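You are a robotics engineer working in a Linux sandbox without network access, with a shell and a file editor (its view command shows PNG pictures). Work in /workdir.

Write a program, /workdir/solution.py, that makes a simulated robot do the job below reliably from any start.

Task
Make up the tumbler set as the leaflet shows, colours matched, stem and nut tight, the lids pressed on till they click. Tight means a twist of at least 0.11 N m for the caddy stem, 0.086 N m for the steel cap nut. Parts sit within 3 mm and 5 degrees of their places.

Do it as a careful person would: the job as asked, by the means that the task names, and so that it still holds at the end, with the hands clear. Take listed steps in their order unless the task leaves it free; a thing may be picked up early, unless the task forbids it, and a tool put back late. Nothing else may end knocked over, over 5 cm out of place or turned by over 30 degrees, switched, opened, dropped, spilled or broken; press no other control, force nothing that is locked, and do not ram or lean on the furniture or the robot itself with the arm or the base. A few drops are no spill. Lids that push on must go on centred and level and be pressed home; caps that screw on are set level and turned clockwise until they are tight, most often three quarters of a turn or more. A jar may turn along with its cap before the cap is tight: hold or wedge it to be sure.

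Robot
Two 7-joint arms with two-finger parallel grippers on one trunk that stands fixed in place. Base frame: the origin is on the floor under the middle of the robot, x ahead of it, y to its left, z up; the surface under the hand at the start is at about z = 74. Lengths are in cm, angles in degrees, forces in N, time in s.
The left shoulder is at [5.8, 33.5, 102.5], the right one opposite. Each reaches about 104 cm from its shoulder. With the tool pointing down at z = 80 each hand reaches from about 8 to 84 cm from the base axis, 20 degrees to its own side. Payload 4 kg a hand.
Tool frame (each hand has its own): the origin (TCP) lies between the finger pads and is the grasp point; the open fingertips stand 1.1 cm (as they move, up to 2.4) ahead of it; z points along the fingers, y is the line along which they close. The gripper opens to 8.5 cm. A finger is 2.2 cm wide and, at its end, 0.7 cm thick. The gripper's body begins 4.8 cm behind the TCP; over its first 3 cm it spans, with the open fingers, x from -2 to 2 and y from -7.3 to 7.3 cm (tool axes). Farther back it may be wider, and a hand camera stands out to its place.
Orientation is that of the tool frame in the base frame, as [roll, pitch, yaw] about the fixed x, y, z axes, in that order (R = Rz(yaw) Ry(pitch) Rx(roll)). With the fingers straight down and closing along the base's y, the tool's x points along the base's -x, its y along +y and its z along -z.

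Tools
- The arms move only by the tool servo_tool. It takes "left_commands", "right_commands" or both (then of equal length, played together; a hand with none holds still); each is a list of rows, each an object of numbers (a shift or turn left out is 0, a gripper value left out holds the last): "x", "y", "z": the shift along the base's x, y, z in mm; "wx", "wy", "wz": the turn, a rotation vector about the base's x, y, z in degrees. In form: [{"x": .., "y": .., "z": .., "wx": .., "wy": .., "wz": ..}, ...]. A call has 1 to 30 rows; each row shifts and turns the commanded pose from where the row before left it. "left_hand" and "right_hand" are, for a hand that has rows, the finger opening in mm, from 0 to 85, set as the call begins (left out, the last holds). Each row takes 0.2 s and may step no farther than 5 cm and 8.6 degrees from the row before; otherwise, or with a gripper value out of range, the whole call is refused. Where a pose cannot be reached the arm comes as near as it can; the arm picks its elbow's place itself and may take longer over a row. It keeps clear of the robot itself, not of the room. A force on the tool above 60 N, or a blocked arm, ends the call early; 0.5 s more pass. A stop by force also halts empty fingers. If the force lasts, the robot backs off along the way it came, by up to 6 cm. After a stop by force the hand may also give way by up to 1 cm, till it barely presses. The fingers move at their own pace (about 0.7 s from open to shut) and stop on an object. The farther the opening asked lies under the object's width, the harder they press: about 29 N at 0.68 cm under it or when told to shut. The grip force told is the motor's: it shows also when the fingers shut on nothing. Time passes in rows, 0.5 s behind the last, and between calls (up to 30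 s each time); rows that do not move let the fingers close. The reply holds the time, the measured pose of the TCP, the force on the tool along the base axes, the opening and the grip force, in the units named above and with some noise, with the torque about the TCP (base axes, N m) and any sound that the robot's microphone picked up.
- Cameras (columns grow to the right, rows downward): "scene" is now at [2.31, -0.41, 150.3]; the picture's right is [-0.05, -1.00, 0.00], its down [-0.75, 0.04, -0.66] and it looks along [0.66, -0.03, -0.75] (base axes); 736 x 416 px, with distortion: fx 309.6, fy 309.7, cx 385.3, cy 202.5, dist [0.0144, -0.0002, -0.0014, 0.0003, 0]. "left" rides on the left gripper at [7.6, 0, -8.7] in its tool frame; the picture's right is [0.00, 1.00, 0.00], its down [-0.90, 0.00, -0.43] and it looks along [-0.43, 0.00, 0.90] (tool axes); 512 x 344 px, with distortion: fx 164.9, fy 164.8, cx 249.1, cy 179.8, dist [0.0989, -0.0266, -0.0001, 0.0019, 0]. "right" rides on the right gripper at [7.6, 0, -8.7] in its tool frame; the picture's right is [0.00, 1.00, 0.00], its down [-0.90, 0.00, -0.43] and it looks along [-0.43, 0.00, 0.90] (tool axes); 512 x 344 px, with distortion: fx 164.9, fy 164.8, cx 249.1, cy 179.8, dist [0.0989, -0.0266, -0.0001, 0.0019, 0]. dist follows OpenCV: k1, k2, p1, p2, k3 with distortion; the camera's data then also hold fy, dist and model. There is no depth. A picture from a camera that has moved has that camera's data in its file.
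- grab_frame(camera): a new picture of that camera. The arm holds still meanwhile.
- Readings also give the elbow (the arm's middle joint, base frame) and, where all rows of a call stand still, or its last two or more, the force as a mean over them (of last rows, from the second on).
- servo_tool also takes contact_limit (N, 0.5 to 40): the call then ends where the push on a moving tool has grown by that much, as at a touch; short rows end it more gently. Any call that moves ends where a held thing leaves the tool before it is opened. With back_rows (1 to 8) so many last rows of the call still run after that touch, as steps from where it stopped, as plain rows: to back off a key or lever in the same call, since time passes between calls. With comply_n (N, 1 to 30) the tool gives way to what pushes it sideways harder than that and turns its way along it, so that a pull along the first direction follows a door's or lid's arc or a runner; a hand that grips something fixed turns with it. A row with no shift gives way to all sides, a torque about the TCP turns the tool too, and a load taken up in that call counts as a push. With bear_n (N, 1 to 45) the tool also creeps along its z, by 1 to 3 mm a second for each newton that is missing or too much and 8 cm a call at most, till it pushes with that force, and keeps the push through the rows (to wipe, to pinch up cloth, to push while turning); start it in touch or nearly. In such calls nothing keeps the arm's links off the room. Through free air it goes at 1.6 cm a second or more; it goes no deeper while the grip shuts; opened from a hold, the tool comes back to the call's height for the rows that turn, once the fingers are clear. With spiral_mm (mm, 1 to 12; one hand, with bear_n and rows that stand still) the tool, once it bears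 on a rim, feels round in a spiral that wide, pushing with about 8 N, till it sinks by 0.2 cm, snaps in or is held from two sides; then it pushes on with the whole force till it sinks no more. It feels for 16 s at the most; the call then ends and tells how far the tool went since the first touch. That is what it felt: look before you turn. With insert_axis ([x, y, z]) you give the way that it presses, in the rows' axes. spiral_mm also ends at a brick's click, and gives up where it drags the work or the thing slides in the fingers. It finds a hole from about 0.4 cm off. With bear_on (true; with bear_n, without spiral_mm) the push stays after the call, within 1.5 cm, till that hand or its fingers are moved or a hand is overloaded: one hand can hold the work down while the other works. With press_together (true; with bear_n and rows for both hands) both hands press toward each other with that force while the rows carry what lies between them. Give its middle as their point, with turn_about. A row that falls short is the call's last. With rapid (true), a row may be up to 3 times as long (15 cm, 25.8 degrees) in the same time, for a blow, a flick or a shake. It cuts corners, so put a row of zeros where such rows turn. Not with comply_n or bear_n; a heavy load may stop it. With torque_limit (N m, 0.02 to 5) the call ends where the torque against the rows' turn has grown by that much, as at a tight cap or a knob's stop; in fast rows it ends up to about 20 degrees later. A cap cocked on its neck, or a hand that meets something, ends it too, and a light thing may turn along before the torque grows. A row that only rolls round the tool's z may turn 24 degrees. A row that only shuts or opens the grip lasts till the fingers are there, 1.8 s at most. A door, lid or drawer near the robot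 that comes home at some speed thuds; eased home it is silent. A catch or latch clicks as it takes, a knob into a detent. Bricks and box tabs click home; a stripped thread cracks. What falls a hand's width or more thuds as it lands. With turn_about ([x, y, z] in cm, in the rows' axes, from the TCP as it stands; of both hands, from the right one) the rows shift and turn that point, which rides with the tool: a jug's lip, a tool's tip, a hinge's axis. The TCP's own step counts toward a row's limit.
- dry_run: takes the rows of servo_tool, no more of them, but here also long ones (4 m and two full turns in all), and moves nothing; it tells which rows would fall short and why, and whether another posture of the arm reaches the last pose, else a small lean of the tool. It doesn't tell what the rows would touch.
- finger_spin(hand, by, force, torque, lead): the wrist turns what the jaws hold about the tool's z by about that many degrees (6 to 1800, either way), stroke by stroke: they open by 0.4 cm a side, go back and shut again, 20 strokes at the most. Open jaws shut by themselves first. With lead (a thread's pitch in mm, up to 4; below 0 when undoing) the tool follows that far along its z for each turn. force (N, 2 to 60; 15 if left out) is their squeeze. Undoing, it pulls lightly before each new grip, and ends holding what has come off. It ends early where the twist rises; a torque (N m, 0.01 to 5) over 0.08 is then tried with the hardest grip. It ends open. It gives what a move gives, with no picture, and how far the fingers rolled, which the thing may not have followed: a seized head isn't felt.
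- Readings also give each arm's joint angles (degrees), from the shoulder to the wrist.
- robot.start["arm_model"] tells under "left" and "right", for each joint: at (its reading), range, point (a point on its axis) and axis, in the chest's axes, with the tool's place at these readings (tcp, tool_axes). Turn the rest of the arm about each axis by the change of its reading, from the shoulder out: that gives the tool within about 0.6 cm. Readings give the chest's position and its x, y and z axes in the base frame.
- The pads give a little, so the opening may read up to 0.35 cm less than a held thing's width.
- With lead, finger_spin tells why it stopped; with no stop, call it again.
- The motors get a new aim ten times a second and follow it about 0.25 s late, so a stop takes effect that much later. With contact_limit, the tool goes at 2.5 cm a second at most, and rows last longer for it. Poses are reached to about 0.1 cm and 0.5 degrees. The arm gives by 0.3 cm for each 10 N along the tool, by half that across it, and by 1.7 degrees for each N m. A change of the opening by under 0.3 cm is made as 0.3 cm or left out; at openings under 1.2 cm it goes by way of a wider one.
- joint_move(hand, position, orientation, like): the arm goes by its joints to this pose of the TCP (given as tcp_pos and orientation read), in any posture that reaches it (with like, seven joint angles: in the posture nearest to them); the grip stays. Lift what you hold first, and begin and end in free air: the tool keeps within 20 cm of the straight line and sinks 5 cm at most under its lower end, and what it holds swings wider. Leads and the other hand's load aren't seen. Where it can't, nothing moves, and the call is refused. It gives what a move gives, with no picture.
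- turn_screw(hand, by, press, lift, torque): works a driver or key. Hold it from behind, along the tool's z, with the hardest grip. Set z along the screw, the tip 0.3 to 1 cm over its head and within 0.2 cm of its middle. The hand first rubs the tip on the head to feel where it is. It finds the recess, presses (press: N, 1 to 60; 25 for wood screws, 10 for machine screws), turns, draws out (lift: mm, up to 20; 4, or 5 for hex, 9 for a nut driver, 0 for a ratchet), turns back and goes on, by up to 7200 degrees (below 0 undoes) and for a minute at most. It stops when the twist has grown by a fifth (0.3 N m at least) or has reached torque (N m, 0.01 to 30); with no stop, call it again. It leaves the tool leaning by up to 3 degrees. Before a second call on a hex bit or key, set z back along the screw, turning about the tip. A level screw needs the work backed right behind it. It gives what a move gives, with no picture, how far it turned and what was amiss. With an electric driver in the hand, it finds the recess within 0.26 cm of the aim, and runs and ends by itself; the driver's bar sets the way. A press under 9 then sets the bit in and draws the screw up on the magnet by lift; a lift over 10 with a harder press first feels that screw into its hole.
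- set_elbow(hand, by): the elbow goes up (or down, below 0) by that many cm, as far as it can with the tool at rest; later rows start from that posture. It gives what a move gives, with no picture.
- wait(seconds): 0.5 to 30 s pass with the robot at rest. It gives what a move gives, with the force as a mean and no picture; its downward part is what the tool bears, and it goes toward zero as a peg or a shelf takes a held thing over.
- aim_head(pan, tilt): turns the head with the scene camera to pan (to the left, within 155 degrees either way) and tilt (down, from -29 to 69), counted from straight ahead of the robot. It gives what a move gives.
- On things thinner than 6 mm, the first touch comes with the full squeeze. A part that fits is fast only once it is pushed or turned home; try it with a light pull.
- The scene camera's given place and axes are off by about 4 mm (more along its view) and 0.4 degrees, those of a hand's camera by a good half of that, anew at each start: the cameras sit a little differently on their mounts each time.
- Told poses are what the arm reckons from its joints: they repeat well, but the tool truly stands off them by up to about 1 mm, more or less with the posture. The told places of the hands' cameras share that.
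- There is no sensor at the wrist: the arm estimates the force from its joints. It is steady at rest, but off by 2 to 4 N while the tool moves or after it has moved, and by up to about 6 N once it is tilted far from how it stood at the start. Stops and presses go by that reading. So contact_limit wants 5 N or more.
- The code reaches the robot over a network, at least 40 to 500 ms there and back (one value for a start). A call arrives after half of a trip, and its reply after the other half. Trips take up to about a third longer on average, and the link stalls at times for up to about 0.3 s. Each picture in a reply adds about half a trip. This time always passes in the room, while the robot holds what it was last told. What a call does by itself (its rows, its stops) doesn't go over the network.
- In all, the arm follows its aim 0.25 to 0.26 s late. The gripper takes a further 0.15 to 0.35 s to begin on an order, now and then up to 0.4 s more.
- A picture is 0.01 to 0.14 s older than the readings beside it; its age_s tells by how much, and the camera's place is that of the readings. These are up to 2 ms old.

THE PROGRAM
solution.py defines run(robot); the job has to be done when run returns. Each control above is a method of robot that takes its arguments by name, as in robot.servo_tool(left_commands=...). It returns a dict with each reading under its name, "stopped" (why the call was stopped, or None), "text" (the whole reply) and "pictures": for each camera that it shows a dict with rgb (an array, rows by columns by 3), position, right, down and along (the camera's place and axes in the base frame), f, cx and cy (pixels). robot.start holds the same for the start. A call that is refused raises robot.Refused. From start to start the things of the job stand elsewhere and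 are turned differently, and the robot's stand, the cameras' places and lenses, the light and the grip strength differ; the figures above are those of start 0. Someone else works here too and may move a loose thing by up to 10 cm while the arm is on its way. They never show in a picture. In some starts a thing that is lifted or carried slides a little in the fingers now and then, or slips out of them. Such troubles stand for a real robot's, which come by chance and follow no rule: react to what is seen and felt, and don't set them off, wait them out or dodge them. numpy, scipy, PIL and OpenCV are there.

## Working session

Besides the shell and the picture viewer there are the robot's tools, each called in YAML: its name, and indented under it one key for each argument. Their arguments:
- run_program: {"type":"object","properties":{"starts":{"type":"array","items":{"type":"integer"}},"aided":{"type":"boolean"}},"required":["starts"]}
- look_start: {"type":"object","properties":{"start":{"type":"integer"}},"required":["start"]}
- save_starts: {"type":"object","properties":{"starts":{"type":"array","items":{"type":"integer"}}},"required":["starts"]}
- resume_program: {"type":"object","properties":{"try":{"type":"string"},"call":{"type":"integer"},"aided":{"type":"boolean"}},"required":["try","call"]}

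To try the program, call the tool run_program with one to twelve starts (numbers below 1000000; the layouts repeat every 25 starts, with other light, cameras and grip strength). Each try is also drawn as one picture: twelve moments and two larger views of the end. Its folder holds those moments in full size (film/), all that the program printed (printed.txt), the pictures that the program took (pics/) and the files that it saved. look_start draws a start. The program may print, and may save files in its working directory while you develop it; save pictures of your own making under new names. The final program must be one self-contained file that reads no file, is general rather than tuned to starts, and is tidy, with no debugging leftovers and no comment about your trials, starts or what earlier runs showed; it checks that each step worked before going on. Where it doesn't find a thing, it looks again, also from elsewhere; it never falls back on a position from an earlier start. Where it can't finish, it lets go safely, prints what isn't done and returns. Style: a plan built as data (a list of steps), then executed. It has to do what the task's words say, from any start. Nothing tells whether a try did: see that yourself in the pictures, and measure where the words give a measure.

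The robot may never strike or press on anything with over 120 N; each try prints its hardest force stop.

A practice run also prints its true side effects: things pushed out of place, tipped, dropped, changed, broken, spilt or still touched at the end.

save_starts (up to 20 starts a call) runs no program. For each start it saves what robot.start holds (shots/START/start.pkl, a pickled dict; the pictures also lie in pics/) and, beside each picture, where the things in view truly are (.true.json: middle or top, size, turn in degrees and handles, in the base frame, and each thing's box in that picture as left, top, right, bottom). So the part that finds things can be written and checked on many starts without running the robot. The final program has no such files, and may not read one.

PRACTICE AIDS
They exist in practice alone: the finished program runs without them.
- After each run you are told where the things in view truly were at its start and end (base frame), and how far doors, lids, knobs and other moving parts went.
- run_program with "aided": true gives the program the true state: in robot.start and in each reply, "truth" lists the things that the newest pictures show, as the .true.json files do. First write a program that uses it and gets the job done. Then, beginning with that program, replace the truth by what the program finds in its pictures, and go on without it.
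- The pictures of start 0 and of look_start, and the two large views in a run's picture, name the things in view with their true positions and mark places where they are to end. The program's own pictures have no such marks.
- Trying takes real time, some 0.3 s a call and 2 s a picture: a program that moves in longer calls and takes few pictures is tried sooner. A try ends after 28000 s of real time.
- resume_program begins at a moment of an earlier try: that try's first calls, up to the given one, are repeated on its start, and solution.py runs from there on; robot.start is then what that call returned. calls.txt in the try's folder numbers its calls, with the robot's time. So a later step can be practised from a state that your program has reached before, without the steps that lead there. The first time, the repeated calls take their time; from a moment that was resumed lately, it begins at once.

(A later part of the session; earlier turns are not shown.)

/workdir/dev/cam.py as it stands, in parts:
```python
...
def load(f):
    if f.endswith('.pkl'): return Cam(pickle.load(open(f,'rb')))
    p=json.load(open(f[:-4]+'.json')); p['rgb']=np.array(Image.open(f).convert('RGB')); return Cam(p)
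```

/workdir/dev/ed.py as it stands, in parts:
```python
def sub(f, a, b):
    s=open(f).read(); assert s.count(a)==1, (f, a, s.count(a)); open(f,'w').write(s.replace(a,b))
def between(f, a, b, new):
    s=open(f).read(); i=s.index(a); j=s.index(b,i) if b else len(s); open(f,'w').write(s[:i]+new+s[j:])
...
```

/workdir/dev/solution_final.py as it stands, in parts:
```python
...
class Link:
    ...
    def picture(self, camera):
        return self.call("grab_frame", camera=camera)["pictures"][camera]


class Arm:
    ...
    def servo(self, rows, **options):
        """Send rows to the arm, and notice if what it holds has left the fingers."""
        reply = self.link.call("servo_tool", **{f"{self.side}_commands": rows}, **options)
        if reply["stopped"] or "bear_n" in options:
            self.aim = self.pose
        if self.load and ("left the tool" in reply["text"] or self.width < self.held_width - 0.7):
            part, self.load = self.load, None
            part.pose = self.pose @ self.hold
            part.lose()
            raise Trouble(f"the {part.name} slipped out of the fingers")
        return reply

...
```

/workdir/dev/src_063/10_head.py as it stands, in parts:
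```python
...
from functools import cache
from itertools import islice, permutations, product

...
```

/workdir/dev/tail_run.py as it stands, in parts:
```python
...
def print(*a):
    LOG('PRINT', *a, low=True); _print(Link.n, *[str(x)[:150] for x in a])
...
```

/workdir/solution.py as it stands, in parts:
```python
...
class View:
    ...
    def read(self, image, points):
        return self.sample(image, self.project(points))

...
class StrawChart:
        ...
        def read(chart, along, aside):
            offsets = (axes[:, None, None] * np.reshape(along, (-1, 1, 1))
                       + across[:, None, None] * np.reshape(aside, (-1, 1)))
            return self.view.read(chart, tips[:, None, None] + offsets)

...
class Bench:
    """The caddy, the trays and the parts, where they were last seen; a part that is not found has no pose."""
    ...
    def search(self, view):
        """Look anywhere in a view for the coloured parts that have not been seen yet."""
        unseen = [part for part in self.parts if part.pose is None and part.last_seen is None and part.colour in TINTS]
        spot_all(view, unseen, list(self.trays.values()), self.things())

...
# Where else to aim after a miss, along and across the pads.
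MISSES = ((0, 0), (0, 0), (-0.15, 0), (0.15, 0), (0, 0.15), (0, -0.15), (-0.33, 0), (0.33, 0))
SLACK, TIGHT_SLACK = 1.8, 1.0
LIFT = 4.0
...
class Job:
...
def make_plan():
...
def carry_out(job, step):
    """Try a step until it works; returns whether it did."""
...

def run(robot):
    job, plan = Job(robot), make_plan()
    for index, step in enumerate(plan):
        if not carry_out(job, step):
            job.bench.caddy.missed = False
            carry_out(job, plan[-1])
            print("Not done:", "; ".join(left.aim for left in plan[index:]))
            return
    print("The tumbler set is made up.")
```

View /tmp/m.png

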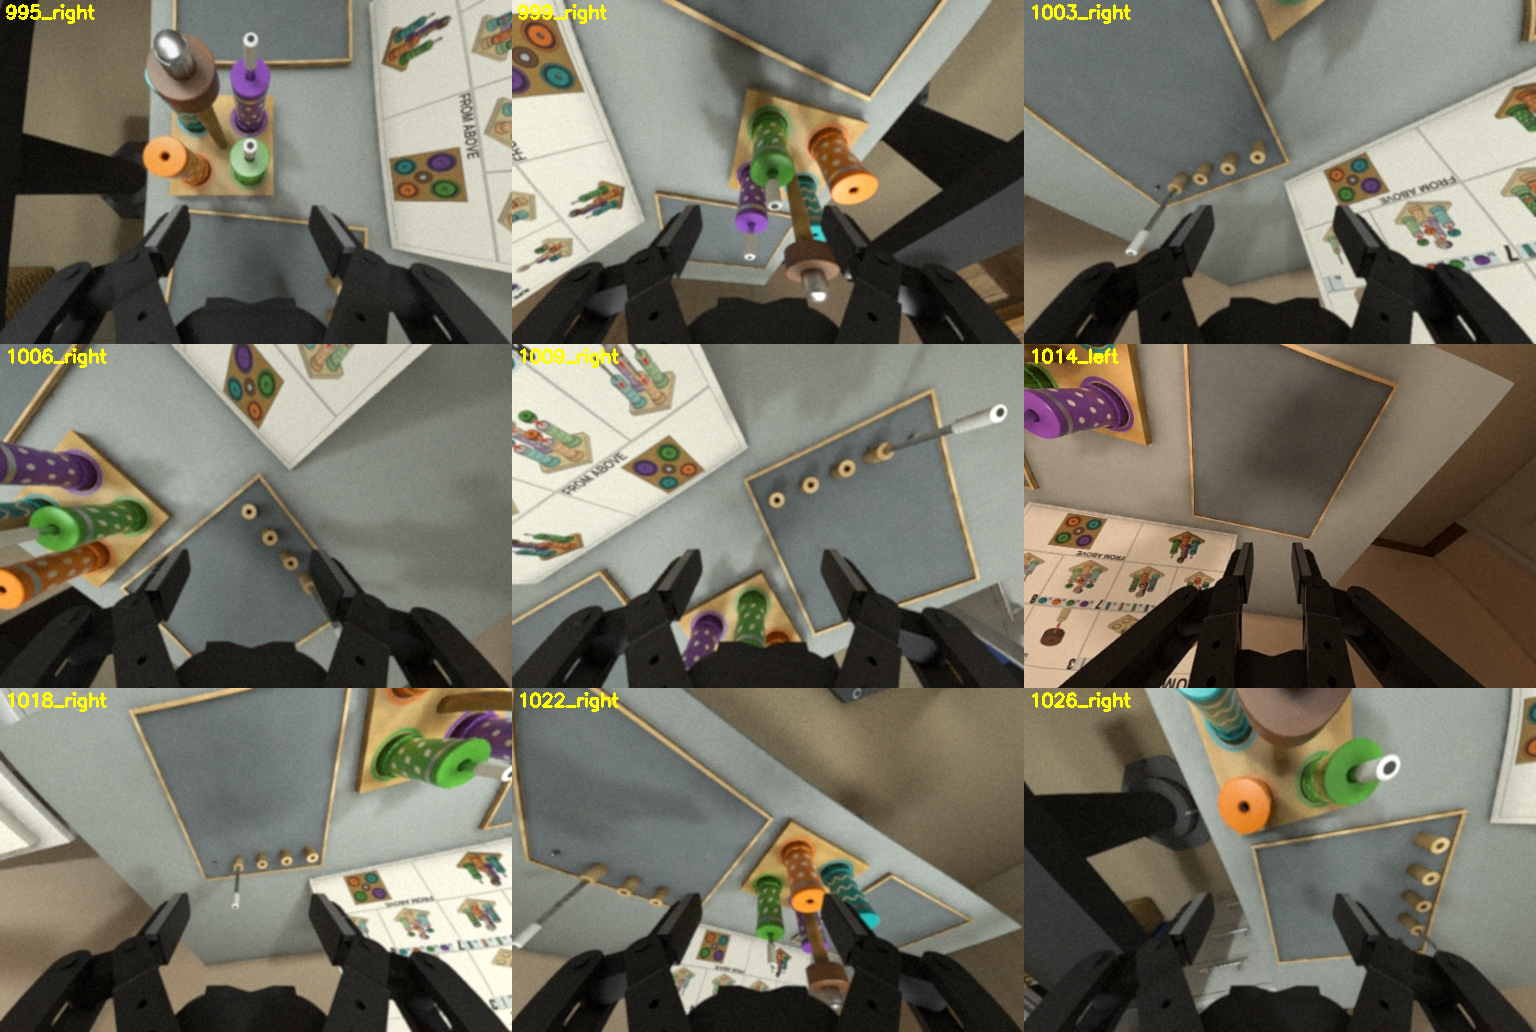

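```bash
cd /workdir && grep -n "TABLE_FRONT\|^TABLE\|TRAY_RIM =" src/10_head.py src/40_room.py | head; python - <<'EOF'
import cv2,glob,numpy as np
t=[]
for n,box in ((1026,(100,60,260,200)),(982,(40,100,200,240)),(995,(40,120,200,260))):
    im=cv2.imread(glob.glob(f'/workdir/runs/063_start1038/pics/{n:03d}_*.png')[0])[box[1]:box[3],box[0]:box[2]]
    t.append(cv2.resize(np.clip(im*1.8,0,255).astype(np.uint8),None,fx=3,fy=3,interpolation=cv2.INTER_CUBIC))
cv2.imwrite('/tmp/m.png',np.hstack(t))
EOF
for r in 049 050 057 058 060 063; do for d in runs/${r}_start*; do grep -h "slipped out" $d/printed.txt | sed "s|^|$(basename $d) |; s/ slipped out of the fingers//" | cut -c1-110; done; done; cat src/40_room.py
```

```text
src/10_head.py:22:TABLE = 74.0
src/10_head.py:23:TABLE_FRONT, LEAFLET_FRONT, TABLE_HALF = 45.0, 83.5, 60.0
src/10_head.py:25:TRAY_RIM = TABLE + 1.25
src/40_room.py:67:        return TABLE_FRONT - 2 < part.middle[0] < LEAFLET_FRONT + 1 and sunk < 0.55 and shown.mean() > 0.35
src/40_room.py:103:        nearest = min(TABLE_FRONT + 3.5, start.pos[0] - 0.5, goal.pos[0] - 0.5) if hand.load else 35.0
src/40_room.py:114:                return strain + 0.04 * (stance.pos[2] - TABLE) + 0.15 * max(TABLE_FRONT + 9 - stance.pos[0], 0)
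049_start31 put the far right tumbler in: the green tumbler
049_start31 put the far right lid in: the green lid
049_start34 put the near right tumbler in: the orange tumbler
050_start37 put the near left lid in: the teal lid
050_start42 put the far left lid in: the purple lid
050_start43 put the far right lid in: the green lid
050_start45 put the near right boot in: the orange boot
050_start45 put the near left boot in: the teal boot
057_start1003 652 put the far right tumbler in: the green tumbler
057_start1003 981 put the near left straw in: the straw
057_start1005 63 set the stem on its stud: the stem
058_start51 put the far right tumbler in: the green tumbler
058_start54 slide the grip on: the grip
058_start54 put the far left straw in: the straw
058_start59 put the far right boot in: the green boot
060_start65 put the far left tumbler in: the purple tumbler
060_start65 put the near right tumbler in: the orange tumbler
060_start65 put the near right straw in: the straw
060_start67 put the far left lid in: the purple lid
060_start69 set the stem on its stud: the stem
060_start69 put the near right straw in: the straw
060_start72 put the far left tumbler in: the purple tumbler
060_start72 put the far right tumbler in: the green tumbler
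063_start1024 slide the grip on: the grip
063_start1035 put the near left boot in: the teal boot
063_start1035 put the far left lid in: the purple lid
063_start1038 put the near right straw in: the straw
063_start75 put the far right lid in: the green lid


# ----------------------------------------------------------------------------------------------
# Keeping clear of things
# ----------------------------------------------------------------------------------------------

LEAFLET = (grid([LEAFLET_FRONT], np.arange(-24.0, 22, 2), np.arange(2.0, 36, 2)) @ [[1, 0, 0], [0, 1, 0], [0.3, 0, 1]]
           + UP * TABLE)
WIDE_BERTH = 1.8
STANCE_METRIC = np.array([1, 1, 1, 0.12, 0.25, 0.25])


class Room:
    """What a hand has to keep clear of: points on the things that stand about, and the surfaces under them."""

    def __init__(self, things, trays, caddy):
        self.things, self.trays, self.caddy = things, trays, caddy
        rims = [tray.place(square_outline(TRAY_HALF, 0.8)) for tray in trays]
        self.points = np.concatenate([thing.skin() for thing in things] + rims + [LEAFLET])

    def floor(self, places, margin=0.3):
        """The height of the surface under each place, with the caddy taken to be wider by a margin."""
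        heights = floor_at(places, self.trays)
        if self.caddy.pose:
            local = self.caddy.pose.local(places)
            heights[abs(local[:, :2]).max(axis=1) < CADDY_HALF + margin] = CADDY_TOP
            heights[flat(abs(local) - WELLS[0]) < WELL_RADIUS - 0.3] = CADDY_TOP - WELL_DEPTH
        return heights

    def bedded(self, shape, middle, azimuth):
        """The pose in which a slender shape lies across the surfaces and rims at a place, toward an azimuth."""
        half, way, slopes = shape.height / 2, turn(UP * azimuth)[:, 0], steps(0.3, 0.004)
        radii, along = np.array([(radius, z - half) for radius, *ends in shape.sections
                                 for z in np.linspace(*ends, 40)]).T
        places = middle + way * along[:, None]
        heights = self.floor(places, 0.0)
        for tray in self.trays:
            heights[abs(np.min(TRAY_HALF - abs(tray.local(places)[:, :2]), axis=1)) < 0.3] = TRAY_RIM
        rises = np.max(heights + radii - slopes[:, None] * along, axis=1)
        axis = unit(way + UP * slopes[rises.argmin()])
        return Pose(np.r_[middle[:2], rises.min()] - half * axis, frames_along(axis))

    def hand_gap(self, stance, width):
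        """How far the hand is from the nearest thing (3 at most), and how high above the surface under it."""
        pose, boxes = stance.pose, hand_boxes(width)
        points = pose.local(self.points)
        points = points[np.all((points > boxes.min(axis=(0, 1)) - 3) & (points < boxes.max(axis=(0, 1)) + 3), axis=1)]
        outside = np.maximum(np.maximum(boxes[:, 0] - points[:, None], points[:, None] - boxes[:, 1]), 0)
        corners = pose.place(hand_corners(width))
        return np.linalg.norm(outside, axis=2).min(initial=3.0), np.min(corners[:, 2] - self.floor(corners))

    def part_gap(self, part):
        """How far a part is from the nearest thing or surface."""
        points = part.pose.local(self.points)
        gaps = [np.hypot(np.maximum(flat(points) - radius, 0),
                         np.maximum(abs(points[:, 2] - (top + bottom) / 2) - (top - bottom) / 2, 0)).min()
                for radius, bottom, top in part.shape.sections]
        rims = np.concatenate(part.hulls(0))
        return min(*gaps, np.min(rims[:, 2] - self.floor(rims)))

    def admits(self, part, views):
        """Whether a part can be where it was measured: over the table, not sunk into it, and largely in view."""
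        keel = np.array([part.pose.place(UP * z) - UP * radius * flat(part.pose.axis)
                         for radius, *ends in part.shape.sections for z in np.linspace(*ends, 8)])
        shown = np.concatenate([view.shows(part.skin(), self.things) for view in views])
        sunk = np.max(self.floor(keel, -0.6) - keel[:, 2])
        return TABLE_FRONT - 2 < part.middle[0] < LEAFLET_FRONT + 1 and sunk < 0.55 and shown.mean() > 0.35

    def bears(self, part, feet, axes):
        """For each foot place and axis, whether a slender part would rest there: upright, or held up on both halves.

        What runs along the foot of the leaflet is its border.
        """
        along = np.linspace(0.2, part.shape.height - 0.2, 17)[:, None]
        stations = (feet[:, None] + axes[:, None] * along).reshape(-1, 3)
        free = (stations[:, 2] > self.floor(stations, -0.5) - 0.1) & (stations[:, 0] < LEAFLET_FRONT)
        nearest = KDTree(self.points).query(stations, distance_upper_bound=1.1)[0]
        held = ((stations[:, 2] < self.floor(stations) + 1.0) | (nearest < 1.1)).reshape(-1, 17)
        return (free.reshape(-1, 17).all(axis=1) & (stations[8::17, 0] < LEAFLET_FRONT - 2)
                & held[:, :9].any(axis=1) & (held[:, 8:].any(axis=1) | (axes[:, 2] > 0.98)))

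    def gap(self, hand, stance):
        """How far a hand, with what it holds, would be from everything."""
        gaps = self.hand_gap(stance, hand.width)
        return min(*gaps, self.part_gap(replace(hand.load, pose=stance.pose @ hand.hold)) if hand.load else 3.0)

    def in_sight(self, points, eye):
        """The share of the points that nothing hides from the eye."""
        return 1 - np.mean(np.any([thing.blocks(thing.pose.local(points), thing.pose.local(eye), 0.0)
                                   for thing in self.things], axis=0))

    def route(self, hand, start, goal):
        """The corners of a free way between two stances, or None.

        An empty hand likes to travel high; a loaded one keeps low and over the table, where a fall does least harm. The
        berth widens away from the ends; more slowly, if a load is not to be got out of a narrow place otherwise.
        """
        chain = hand.chain
        swing = chain.outward * (chain.roll(start) - chain.roll(goal))
        ends = (start, replace(goal, azimuth=start.azimuth + swing + wrap(goal.azimuth - start.azimuth - swing)))
        gaps = [self.gap(hand, end) for end in ends]
        least_ease = min(0.0, chain.ease(start) - 0.1)
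        nearest = min(TABLE_FRONT + 3.5, start.pos[0] - 0.5, goal.pos[0] - 0.5) if hand.load else 35.0

        def free(stance):
            apart = [np.linalg.norm((stance.values - end.values) * STANCE_METRIC) for end in ends]
            berth = min(WIDE_BERTH, *(gap - 0.2 + widening * way for gap, way in zip(gaps, apart)))
            return (stance.pos[0] > nearest and chain.ease(stance) > least_ease
                    and (abs(chain.roll(stance)) < 168 or apart[0] < 1.5) and self.gap(hand, stance) > berth)

        def burden(stance):
            strain = 1 + 0.2 * max(2 - chain.ease(stance), 0)
            if hand.load:
                return strain + 0.04 * (stance.pos[2] - TABLE) + 0.15 * max(TABLE_FRONT + 9 - stance.pos[0], 0)
            return strain + 0.15 * max(92 - stance.pos[2], 0)

        def passable(first, second):
            return all(map(free, middle_first(stances[first].line_to(stances[second], 1.2))))

        for count, spread, widening in ((250, 8, 0.08), (900, 14, 0.08), (500, 8, 0.015)):
            if widening < 0.08 and not (hand.load and gaps[0] < 1.5):
                break
            stances = list(ends) + [stance for stance in waypoints(*ends, count, spread) if free(stance)]
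            places = np.array([stance.values for stance in stances]) * STANCE_METRIC
            burdens = np.array([burden(stance) for stance in stances])
            lengths = np.linalg.norm(places - places[:, None], axis=2)
            order = cheapest_way(lengths * (burdens + burdens[:, None]) / 2 + 2, passable)
            if order:
                return [stances[index] for index in order]
        return None


def waypoints(start, goal, count, spread):
    """Stances that a way may pass: straight above its ends, and scattered about and above the line between them."""
    random = np.random.default_rng(0)
    shares = np.clip(random.uniform(-0.4, 1.4, (count, 1)) + random.normal(0, 0.25, (count, 2)), 0, 1)
    values = start.values + shares[:, [0, 0, 0, 1, 1, 1]] * (goal.values - start.values)
    scatter = random.normal(size=(count, 6)) * [1, 0.7, 1.6, 2, 0, 0] * random.uniform(1, spread, (count, 1))
    scatter[:, 2] = abs(scatter[:, 2])
    values[:, 4:] *= random.choice([1, 1, 0.5, 0], (count, 1))
    return [end.raised(rise) for end in (start, goal) for rise in (2, 4, 7, 10, 14, 19)] + [
        Stance(row[:3], *row[3:]) for row in values + scatter]


def middle_first(items):
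    """The items in an order that samples the whole list early."""
    return [items[index - 1] for index in sorted(range(1, len(items) + 1), key=lambda index: -(index & -index))]


def cheapest_way(costs, passable):
    """A cheap chain of points from point 0 to point 1 whose links are passable, or None."""
    passable = cache(passable)
    near = costs <= np.sort(costs, axis=1)[:, :14].max(axis=1)
    near[:2] = True
    links = np.where(near | near.T, costs, np.inf)
    while True:
        total, before = dijkstra(links, indices=1, return_predecessors=True)
        if not np.isfinite(total[0]):
            return None
        order = [0]
        while order[-1] != 1:
            order.append(int(before[order[-1]]))
        blocked = next((link for link in zip(order, order[1:]) if not passable(*link)), None)
        if blocked is None:
            break
        links[blocked] = links[blocked[::-1]] = np.inf
    for index in range(len(order) - 2, 0, -1):
        first, middle, last = order[index - 1:index + 2]
        if costs[first, last] < costs[first, middle] + costs[middle, last] and passable(first, last):
            del order[index]
    return order
```

View /tmp/m.png

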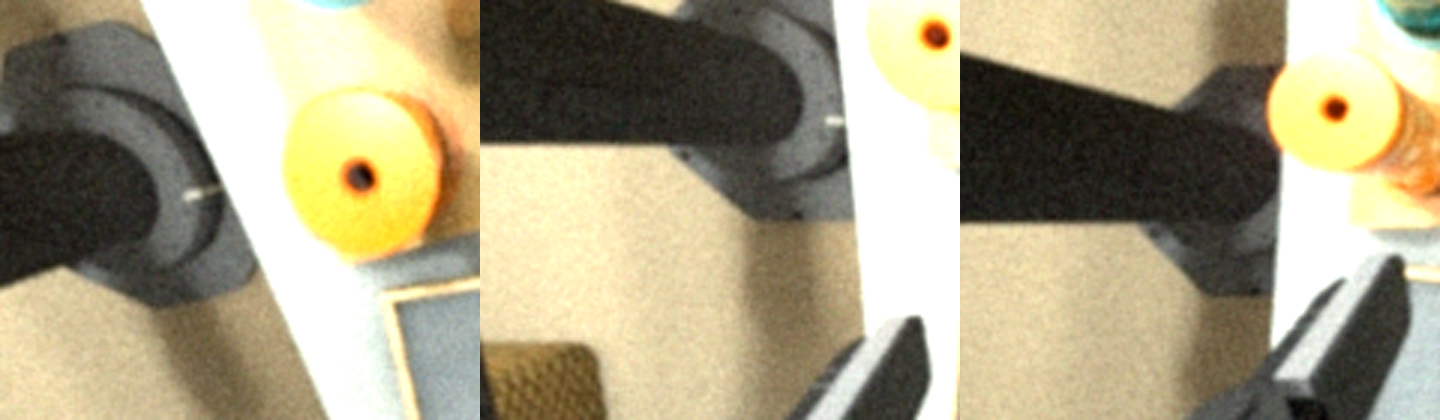

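```bash
cd /workdir; for r in 049 050 058 060 063; do for d in runs/${r}_start*; do grep -hv "slipped out\|made up\|Not done" $d/printed.txt | cut -c1-120 | uniq -c | sed "s|^ *|$(basename $d) |"; done; done; cat dev/endm.py
```

```text
049_start34 1 set the cap nut on: the fingers met something on their way to the nut
050_start39 1 set the cap nut on: the right hand did not get through: out of reach
050_start39 1 set the cap nut on: the right hand did not get through: stopped in row 2 (right hand): the force on the tool passed its 
050_start39 1 set the cap nut on: the right hand did not get through: out of reach
050_start39 1 set the cap nut on: the right hand did not get through: stopped in row 2 (right hand): the force on the tool passed its 
050_start39 1 set the cap nut on: the right hand did not get through: out of reach
050_start39 1 set the cap nut on: the right hand did not get through: stopped in row 2 (right hand): the arm was blocked (hand on some
050_start43 2 find the kit and draw the caddy near: the caddy's rings are not where they were seen
050_start45 1 find the kit and draw the caddy near: the caddy's rings are not where they were seen
050_start46 1 put the far left tumbler in: the purple tumbler is not to be found
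050_start46 3 put the far left tumbler in: the purple boot has left its seat
050_start46 1 put the far left lid in: the purple tumbler has left its seat
058_start51 1 put the far left lid in: the purple tumbler has left its seat
058_start55 1 find the kit and draw the caddy near: the caddy's rings are not where they were seen
058_start58 5 put the near right boot in: the orange boot is not to be found
058_start58 1 put the near right boot in: the jaws missed the orange boot
058_start59 2 press the near left lid till it clicks: the teal lid does not click
060_start61 1 find the kit and draw the caddy near: the caddy's rings are not where they were seen
060_start61 5 find the kit and draw the caddy near: the left hand did not get through: it fell short
060_start67 2 find the kit and draw the caddy near: the caddy's rings are not where they were seen
060_start68 1 find the kit and draw the caddy near: the caddy's rings are not where they were seen
060_start69 1 put the far left boot in: the purple boot is not in its seat
060_start71 1 set the stem on its stud: the right hand does not get to its place
060_start71 1 set the stem on its stud: the stem does not go in
063_start1035 1 put the far left straw in: the straw is not in its seat
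063_start1038 1 put the far left boot in: the purple boot is not in its seat
063_start1038 5 put the near right straw in: the straw is not to be found
063_start1096 1 put the far left boot in: the purple boot is not in its seat
063_start74 1 set the stem on its stud: the right hand does not get to its place
063_start74 1 set the stem on its stud: the stem does not go in
import cv2, numpy as np, glob, json, re, os
cad={25:(57.9,5.0),26:(58.1,-1.0),27:(58.0,-4.8),28:(57.9,-.7),29:(58.1,-.1),30:(58.1,-1.2),31:(58,-2.1),32:(58,-11.7),33:(57.9,-6.9),34:(58,-1.5),35:(58,-1.1),36:(58,-.1)}
tiles=[]
for s,(x,y) in cad.items():
    fs=sorted(glob.glob(f'runs/049_start{s}/pics/*.json'), key=lambda f:int(os.path.basename(f).split('_')[0]))
    for f in reversed(fs):
        if 'scene' in f or 'true' in f: continue
        j=json.load(open(f)); c=np.array([x,y,87.0])-np.array(j['position'])
        z=c@np.array(j['along'])
        if z<8 or np.linalg.norm(c)>32: continue
        u=j['cx']+j['f']*(c@np.array(j['right']))/z; v=j['cy']+j['f']*(c@np.array(j['down']))/z
        if 90<u<420 and 50<v<280: break
    im=cv2.imread(f.replace('.json','.png')); im=cv2.copyMakeBorder(im,100,100,100,100,cv2.BORDER_CONSTANT)
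    u,v=int(u)+100,int(v)+100
    t=cv2.resize(im[v-80:v+100,u-100:u+100],None,fx=2,fy=2,interpolation=cv2.INTER_CUBIC)
    cv2.putText(t,f'{s} {os.path.basename(f)[:-5]} / {os.path.basename(fs[-1])[:4]}',(5,18),0,0.55,(0,255,255),2); tiles.append(t)
cv2.imwrite('/tmp/end_hand.png',np.vstack([np.hstack(tiles[i:i+4]) for i in (0,4,8)]))
tiles=[]
for s,(x,y) in cad.items():
    f=sorted(glob.glob(f'runs/049_start{s}/film/11_*'))[0]; im=cv2.imread(f)
    j=json.load(open(sorted(glob.glob(f'runs/049_start{s}/pics/*scene.json'), key=lambda f:int(os.path.basename(f).split('_')[0]))[-1]))
    c=np.array([x,y,84.0])-np.array(j['position']); z=c@np.array(j['along']); k=im.shape[1]/736
    u=int(k*(j['cx']+j['f']*(c@np.array(j['right']))/z)); v=int(k*(j['cy']+j['f']*(c@np.array(j['down']))/z)); h=int(50*k)
    t=cv2.resize(im[v-h:v+h,u-h:u+h],(360,360),interpolation=cv2.INTER_CUBIC); cv2.putText(t,str(s),(5,18),0,0.6,(0,255,255),2); tiles.append(t)
cv2.imwrite('/tmp/end_scene.png',np.vstack([np.hstack(tiles[i:i+4]) for i in (0,4,8)]))
```

```bash
cd /workdir && python - <<'EOF'
import json,glob,numpy as np,os
for run in ('060_start69','063_start1038','063_start1096','063_start96'):
    fs=sorted(glob.glob(f'runs/{run}/pics/*.json'), key=lambda f:int(os.path.basename(f).split('_')[0]))
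    out=[]; last=None
    for f in fs:
        n=int(os.path.basename(f).split('_')[0])
        if 'left' in f and n>300:
            out.append((n,np.round(json.load(open(f))['position']).astype(int).tolist()))
    print(run,out[:12])
EOF
sed -n 229,248p src/20_vision.py; grep -n "class Fit" -A14 src/20_vision.py | head -30; grep -n '"boot"' src/10_head.py
```

```text
060_start69 [(579, [60, 12, 87]), (586, [60, 12, 83]), (590, [70, 13, 86]), (598, [70, 13, 87]), (607, [47, 13, 92]), (610, [62, 7, 94]), (614, [71, 13, 90]), (618, [69, 11, 90]), (623, [69, 11, 86]), (627, [70, 13, 86]), (636, [69, 11, 89]), (671, [63, 51, 87])]
063_start1038 [(504, [62, 29, 87]), (509, [62, 30, 83]), (513, [70, 13, 86]), (524, [70, 13, 87]), (532, [47, 13, 92]), (535, [62, 7, 94]), (539, [71, 12, 90]), (544, [70, 11, 89]), (551, [70, 11, 85]), (555, [68, 14, 85]), (560, [68, 14, 86]), (595, [42, 30, 88])]
063_start1096 [(505, [61, 34, 87]), (510, [61, 34, 83]), (514, [70, 18, 86]), (524, [70, 18, 87]), (533, [47, 18, 92]), (537, [64, 7, 94]), (540, [71, 18, 90]), (544, [69, 16, 90]), (551, [69, 16, 86]), (556, [70, 18, 86]), (562, [70, 18, 87]), (566, [55, 18, 87])]
063_start96 [(532, [61, 34, 87]), (538, [61, 34, 83]), (542, [70, 18, 86]), (549, [70, 18, 87]), (585, [42, 32, 88]), (593, [42, 32, 84]), (598, [45, -6, 87]), (603, [45, -6, 88]), (607, [61, 29, 87]), (613, [61, 30, 83]), (617, [42, 9, 86]), (625, [43, 10, 87])]
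class Tracing:
    """The edges that were found near a thing's outline in each of some views, at a pose for each."""

    def __init__(self, views, poses, thing, others, reach):
        self.views, self.outlines, weights = views, [], []
        for view, pose in zip(views, poses):
            points, pixels, normals = view.edges(thing, pose, others)
            found, weight = view.trace(pixels, normals, reach)
            self.outlines.append((points, found, normals))
            weights.append(weight)
        self.weights = np.concatenate(weights)

    def misfit(self, pose):
        return np.concatenate([np.sum((view.project(pose.place(points)) - found) * normals, axis=1)
                               for view, (points, found, normals) in zip(self.views, self.outlines)])

    def fit(self, pose):
        on_edges = (abs(self.misfit(pose)) < 0.8) & (self.weights > 0.1)
        return Fit(pose, float(on_edges.sum() / max(len(on_edges), 1)), len(on_edges))

194:class Fit:
195-    """A measured pose, with the share of the visible outline that lies on edges and how many points that has."""
196-    pose: Pose
197-    support: float
198-    points: int
199-
200-    @property
201-    def good(self):
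202-        return self.support > 0.45 and self.points >= 20
203-
204-
205-def best_match(views, thing, pose, changes, freedom=STANDING, others=()):
206-    """Of the given changes to a pose, the pose whose outline lies best on edges, and how well."""
207-    turns = Rotation.from_rotvec(changes[:, 3:] @ freedom.axes.T, degrees=True).as_matrix()
208-    total, count = np.zeros(len(changes)), 0
73:    "boot": Shape(((2.5, 0, 2.6),), ((2.5, 0.26), (2.48, 2.57), (2.13, 2.57), (2.12, 0.4)), bore=2.13),
81:CUPS = ("boot", "tumbler")
82:SNUG = ("boot", "tumbler", "lid")  # once fitted, these have so little play that they tell where the caddy is
```

```bash
cd /workdir && python - <<'EOF'
import cv2,glob,numpy as np
t=[]
for run,ns in (('060_start69',(590,598)),('063_start1038',(513,524)),('063_start1096',(514,524)),('063_start96',(542,549))):
    c=[]
    for n in ns:
        im=cv2.imread(glob.glob(f'/workdir/runs/{run}/pics/{n:03d}_*.png')[0])[100:280,160:350]
        im=cv2.resize(im,None,fx=2,fy=2,interpolation=cv2.INTER_CUBIC); cv2.putText(im,f'{run[4:]} {n}',(5,18),0,0.6,(0,255,255),2); c.append(im)
    t.append(np.vstack(c))
cv2.imwrite('/tmp/m.png',np.hstack(t))
EOF
for s in 060_start69:590 063_start1038:513; do :; done; grep -n "" runs/063_start1096/calls.txt | sed -n 470,510p | cut -d: -f2 | sed 's/servo_tool/s/; s/grab_frame/G/' | tr '\n' ';'
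```

```text
470 757.1 s s;471 759.3 s s;472 761.0 s s;473 762.4 s s;474 763.6 s s;475 763.8 s G;476 765.5 s s;477 766.9 s s;478 775.0 s s;479 777.7 s s;480 779.1 s set_elbow;481 780.5 s s;482 782.0 s s;483 782.1 s G;484 788.6 s s;485 790.3 s set_elbow;486 791.7 s s;487 791.9 s G;488 796.5 s s;489 798.0 s s;490 798.1 s G;491 802.6 s s;492 803.8 s s;493 805.3 s s;494 805.4 s G;495 806.9 s s;496 809.0 s s;497 810.4 s s;498 811.8 s s;499 813.3 s s;500 815.0 s s;501 815.2 s G;502 818.0 s s;503 820.0 s s;504 821.4 s s;505 821.6 s G;506 823.4 s s;507 824.8 s s;508 827.5 s s;509 828.9 s s;510 830.3 s s;
```

View /tmp/m.png

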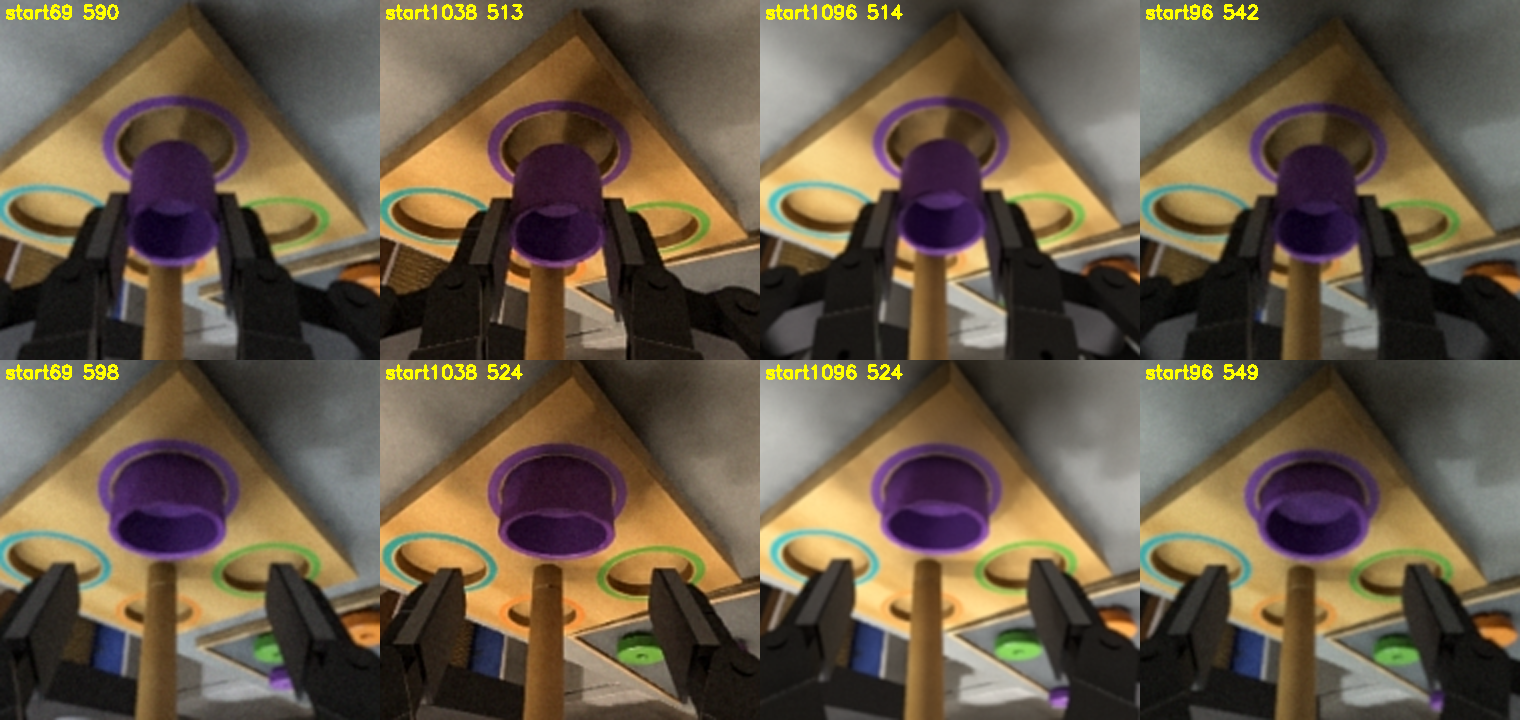

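```bash
cd /workdir && cat runs/0[3-6]*_start*/log.txt 2>/dev/null | grep -E "lower (straw|stem)" | awk '{print $(NF-1), $NF}' | python -c "
import sys,collections
c=collections.defaultdict(collections.Counter)
for l in sys.stdin:
    k,v=l.split(); c[k][round(float(v)*5)/5 if abs(float(v))<2.5 else round(float(v))]+=1
for k in c: print(k,sorted(c[k].items()))
"; python - <<'EOF'
import json,glob,numpy as np,os
fs=sorted(glob.glob('runs/063_start1035/pics/*.json'), key=lambda f:int(os.path.basename(f).split('_')[0]))
print([(os.path.basename(f)[:-5],np.round(json.load(open(f))['position']).astype(int).tolist()) for f in fs[-26:]])
EOF
```

```text
stem [(-0.4, 1), (0.0, 72), (0.2, 7), (0.6, 2), (0.8, 3)]
straw [(-0.4, 18), (-0.2, 13), (0.0, 141), (0.2, 2), (1.4, 1), (8, 1), (10, 132)]
[('924_right', [55, -4, 107]), ('930_right', [55, -4, 107]), ('934_right', [55, -4, 107]), ('940_right', [55, -3, 107]), ('946_right', [55, -4, 107]), ('950_right', [55, -4, 107]), ('955_right', [55, -4, 107]), ('962_right', [55, -3, 98]), ('968_left', [45, 13, 97]), ('971_left', [63, 3, 104]), ('975_left', [66, 17, 100]), ('980_left', [44, 14, 98]), ('983_left', [63, 3, 105]), ('987_left', [66, 17, 101]), ('998_right', [70, -33, 98]), ('1004_right', [70, -33, 94]), ('1008_right', [64, -16, 107]), ('1016_right', [64, -16, 98]), ('1022_right', [66, -24, 98]), ('1029_right', [66, -24, 94]), ('1033_right', [44, -9, 107]), ('1040_right', [44, -9, 98]), ('1044_right', [70, -25, 98]), ('1051_right', [69, -25, 94]), ('1055_right', [44, 5, 107]), ('1063_right', [44, 5, 98])]
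```

```bash
cd /workdir && python - <<'EOF'
import cv2,glob,numpy as np,os,json
fs=sorted(glob.glob('runs/063_start1035/pics/*.png'), key=lambda f:int(os.path.basename(f).split('_')[0]))
fs=[f for f in fs if 908<int(os.path.basename(f).split('_')[0])<=962 or int(os.path.basename(f).split('_')[0]) in (1004,1008,1016)]
t=[]
for f in fs:
    im=cv2.imread(f)[110:300,215:290]
    im=cv2.resize(im,None,fx=3,fy=3,interpolation=cv2.INTER_CUBIC); cv2.putText(im,os.path.basename(f)[:-10],(5,18),0,0.6,(0,255,255),2); t.append(im)
    d=json.load(open(f[:-3]+'json')); print(os.path.basename(f),d['position'],np.round(d['along'],3))
while len(t)%7: t.append(0*t[0])
cv2.imwrite('/tmp/m.png',np.vstack([np.hstack(t[i:i+7]) for i in range(0,len(t),7)]))
EOF
```

```text
914_right.png [66.5, -12.42, 97.86] [ 0.596 -0.387 -0.704]
920_right.png [66.4, -12.51, 93.76] [ 0.606 -0.389 -0.694]
924_right.png [54.66, -3.52, 106.9] [ 0.545  0.456 -0.704]
930_right.png [54.7, -3.55, 106.91] [ 0.546  0.45  -0.707]
934_right.png [54.71, -3.52, 106.92] [ 0.546  0.45  -0.707]
940_right.png [54.85, -3.48, 107.0] [ 0.54   0.45  -0.711]
946_right.png [54.59, -3.65, 106.94] [ 0.54   0.456 -0.707]
950_right.png [54.81, -3.69, 106.95] [ 0.543  0.451 -0.708]
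955_right.png [54.63, -3.6, 106.78] [ 0.545  0.462 -0.7  ]
962_right.png [54.87, -3.48, 98.09] [ 0.55   0.457 -0.699]
1004_right.png [70.43, -32.67, 93.68] [ 0.328  0.644 -0.691]
1008_right.png [64.2, -16.29, 106.71] [-0.125  0.709 -0.694]
1016_right.png [64.12, -16.32, 97.85] [-0.121  0.716 -0.687]
```

View /tmp/m.png

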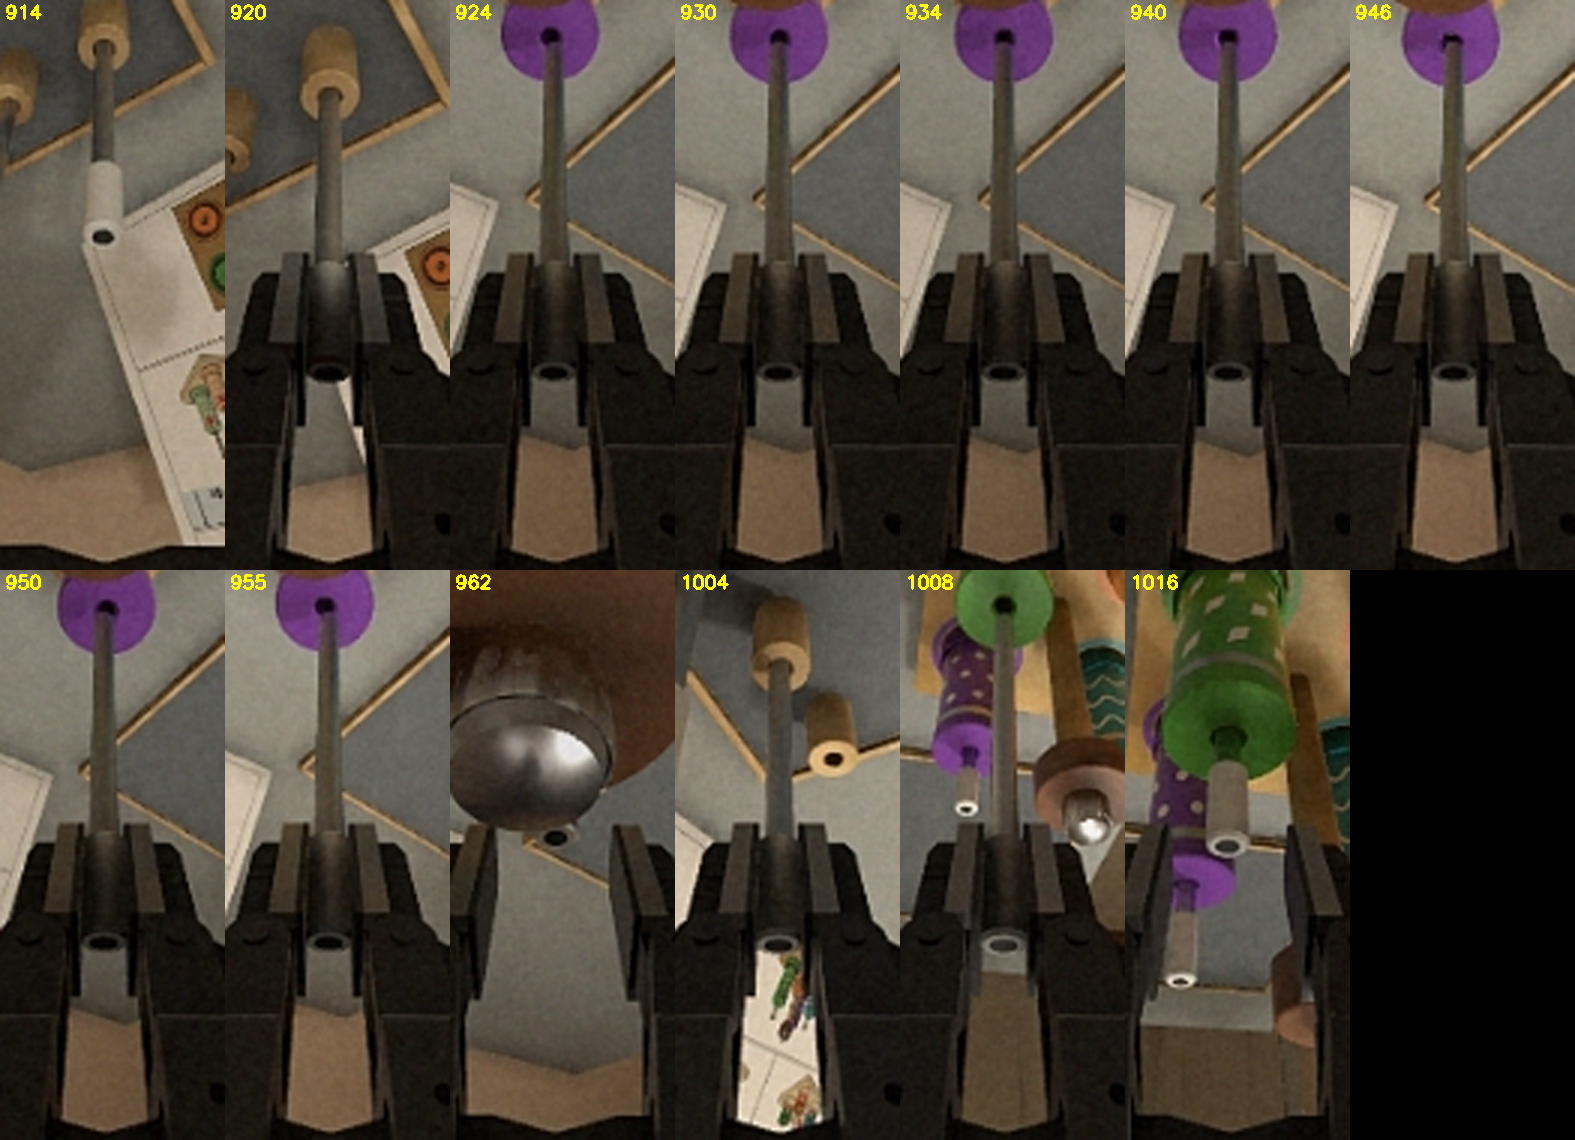

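```bash
cd /workdir && cat > dev/t_aims.py <<'EOF'
import json,glob,numpy as np,os,collections,sys
C=collections.Counter(); rows=[]
for d in sorted(sum([glob.glob(f'/workdir/runs/{r}_start*') for r in sys.argv[1:]],[])):
    fs=sorted([f for f in glob.glob(d+'/pics/*.json') if 'true' not in f], key=lambda f:int(os.path.basename(f).split('_')[0]))
    P=[(os.path.basename(f)[:-5],json.load(open(f))) for f in fs]
    i=len(P)//2
    while i<len(P):
        n,p=P[i]; j=i+1
        while j<len(P) and np.linalg.norm(np.subtract(P[j][1]['position'],p['position']))<1.3: j+=1
        if 'scene' not in n and 103<p['position'][2]<109 and j<len(P) and np.linalg.norm(np.subtract(P[j][1]['position'],p['position'])[:2])<1.5 and p['position'][2]-P[j][1]['position'][2]>7:
            C[j-i]+=1
            az=round(np.degrees(np.arctan2(p['along'][1],p['along'][0])))
            rows.append((j-i,os.path.basename(d),n,np.round(p['position']).astype(int).tolist(),az,round(p['along'][2],2)))
        i=j
print(sorted(C.items()))
for r in sorted(rows,reverse=True):
    if r[0]>2: print(r)
EOF
python dev/t_aims.py 049 050 058 060 063; grep -n '"straw"\|"lid"' src/10_head.py
```

```text
[(1, 183), (2, 10), (3, 3), (6, 1), (7, 2)]
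(7, '063_start1035', '924_right', [55, -4, 107], 40, -0.7)
(7, '060_start66', '944_right', [44, -13, 107], 20, -0.7)
(6, '058_start53', '911_left', [66, 16, 103], -110, -0.42)
(3, '063_start1096', '939_right', [43, -1, 107], 10, -0.7)
(3, '050_start47', '914_right', [44, -18, 107], 20, -0.7)
(3, '049_start36', '900_right', [43, -6, 107], 10, -0.7)
75:    "lid": Shape(((1.75, 0, 0.7), (2.2, 0.7, 1.7)),
77:    "straw": Shape(((0.4, 0, 11.6), (0.6, 11.6, 14.2)), ((0.4, 0), (0.6, 11.6), (0.6, 14.2), (0.3, 14.2)), lying=89.0),
82:SNUG = ("boot", "tumbler", "lid")  # once fitted, these have so little play that they tell where the caddy is
```

```bash
cd /workdir && sed -n 1,20p src/10_head.py && python - <<'EOF'
exec(open('dev/ed.py').read())
sub(J, '''MISSES = ((0, 0), (0, 0), (-0.15, 0), (0.15, 0), (0, 0.15), (0, -0.15), (-0.33, 0), (0.33, 0))
''', '''MISSES = ((0, 0), (0, 0), (-0.15, 0), (0.15, 0), (0, 0.15), (0, -0.15), (-0.33, 0), (0.33, 0),
          (-0.25, 0.17), (-0.25, -0.17), (0.25, 0.17), (0.25, -0.17), (-0.5, 0), (0.5, 0))
''')
between(P, 'def run(robot):', None, '''def run(robot):
    job, (*work, finish) = Job(robot), make_plan()
    undone = list(dropwhile(lambda step: carry_out(job, step), work))
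    job.bench.caddy.missed = False  # the hands can be taken away without it
    if not carry_out(job, finish):
        undone.append(finish)
    print("Not done: " + "; ".join(step.aim for step in undone) if undone else "The tumbler set is made up.")
''')
s=open(H).read()
import re
m=re.search(r'from itertools import (.*)',s); print(m.group(0))
names=sorted(m.group(1).split(', ')+['dropwhile'])
open(H,'w').write(s.replace(m.group(0),'from itertools import '+', '.join(names)))
EOF
bash dev/build.sh && python dev/lint.py; diff -r dev/src_063 src; python - <<'EOF'
import importlib.util,sys,types
sp=importlib.util.spec_from_file_location('s','/workdir/solution.py'); s=importlib.util.module_from_spec(sp); sys.modules['s']=s; sp.loader.exec_module(s)
s.Job.__init__=lambda j,r: setattr(j,'bench',s.Bench())
for bad in ((),('put the near right straw in',),('put the near left straw in','take the hands away')):
    seen=[]
    s.carry_out=lambda job,step: seen.append(step.aim) or step.aim not in bad
    s.run(None); print(len(seen),seen[-2:])
EOF
```

```text
"""Make up the tumbler set: stem, grip, nut, boots, tumblers, lids and straws, in the leaflet's order.

Lengths are in cm, angles in degrees, forces in N; places are in the base frame unless said otherwise.
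"""
import math
from copy import copy
from dataclasses import dataclass, field, replace
from functools import cache
from itertools import islice, permutations, product

import cv2
import numpy as np
from scipy.ndimage import binary_erosion, binary_fill_holes, gaussian_filter1d, maximum_filter
from scipy.sparse.csgraph import dijkstra
from scipy.spatial import KDTree
from scipy.spatial.transform import Rotation

# ----------------------------------------------------------------------------------------------
# What the kit and the robot measure
# ----------------------------------------------------------------------------------------------
from itertools import islice, permutations, product
unused run
2870 lines; over 120: 0 over 125: 0 max 120
[]
diff -r dev/src_063/10_head.py src/10_head.py
9c9
< from itertools import islice, permutations, product
---
> from itertools import dropwhile, islice, permutations, product
diff -r dev/src_063/60_job.py src/60_job.py
77c77,78
< MISSES = ((0, 0), (0, 0), (-0.15, 0), (0.15, 0), (0, 0.15), (0, -0.15), (-0.33, 0), (0.33, 0))
---
> MISSES = ((0, 0), (0, 0), (-0.15, 0), (0.15, 0), (0, 0.15), (0, -0.15), (-0.33, 0), (0.33, 0),
>           (-0.25, 0.17), (-0.25, -0.17), (0.25, 0.17), (0.25, -0.17), (-0.5, 0), (0.5, 0))
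diff -r dev/src_063/70_plan.py src/70_plan.py
49,56c49,54
<     job, plan = Job(robot), make_plan()
<     for index, step in enumerate(plan):
<         if not carry_out(job, step):
<             job.bench.caddy.missed = False
<             carry_out(job, plan[-1])
<             print("Not done:", "; ".join(left.aim for left in plan[index:]))
<             return
<     print("The tumbler set is made up.")
---
>     job, (*work, finish) = Job(robot), make_plan()
>     undone = list(dropwhile(lambda step: carry_out(job, step), work))
>     job.bench.caddy.missed = False  # the hands can be taken away without it
>     if not carry_out(job, finish):
>         undone.append(finish)
>     print("Not done: " + "; ".join(step.aim for step in undone) if undone else "The tumbler set is made up.")
The tumbler set is made up.
27 ['put the near left straw in', 'take the hands away']
Not done: put the near right straw in; put the near left straw in
26 ['put the near right straw in', 'take the hands away']
Not done: put the near left straw in; take the hands away
27 ['put the near left straw in', 'take the hands away']
```

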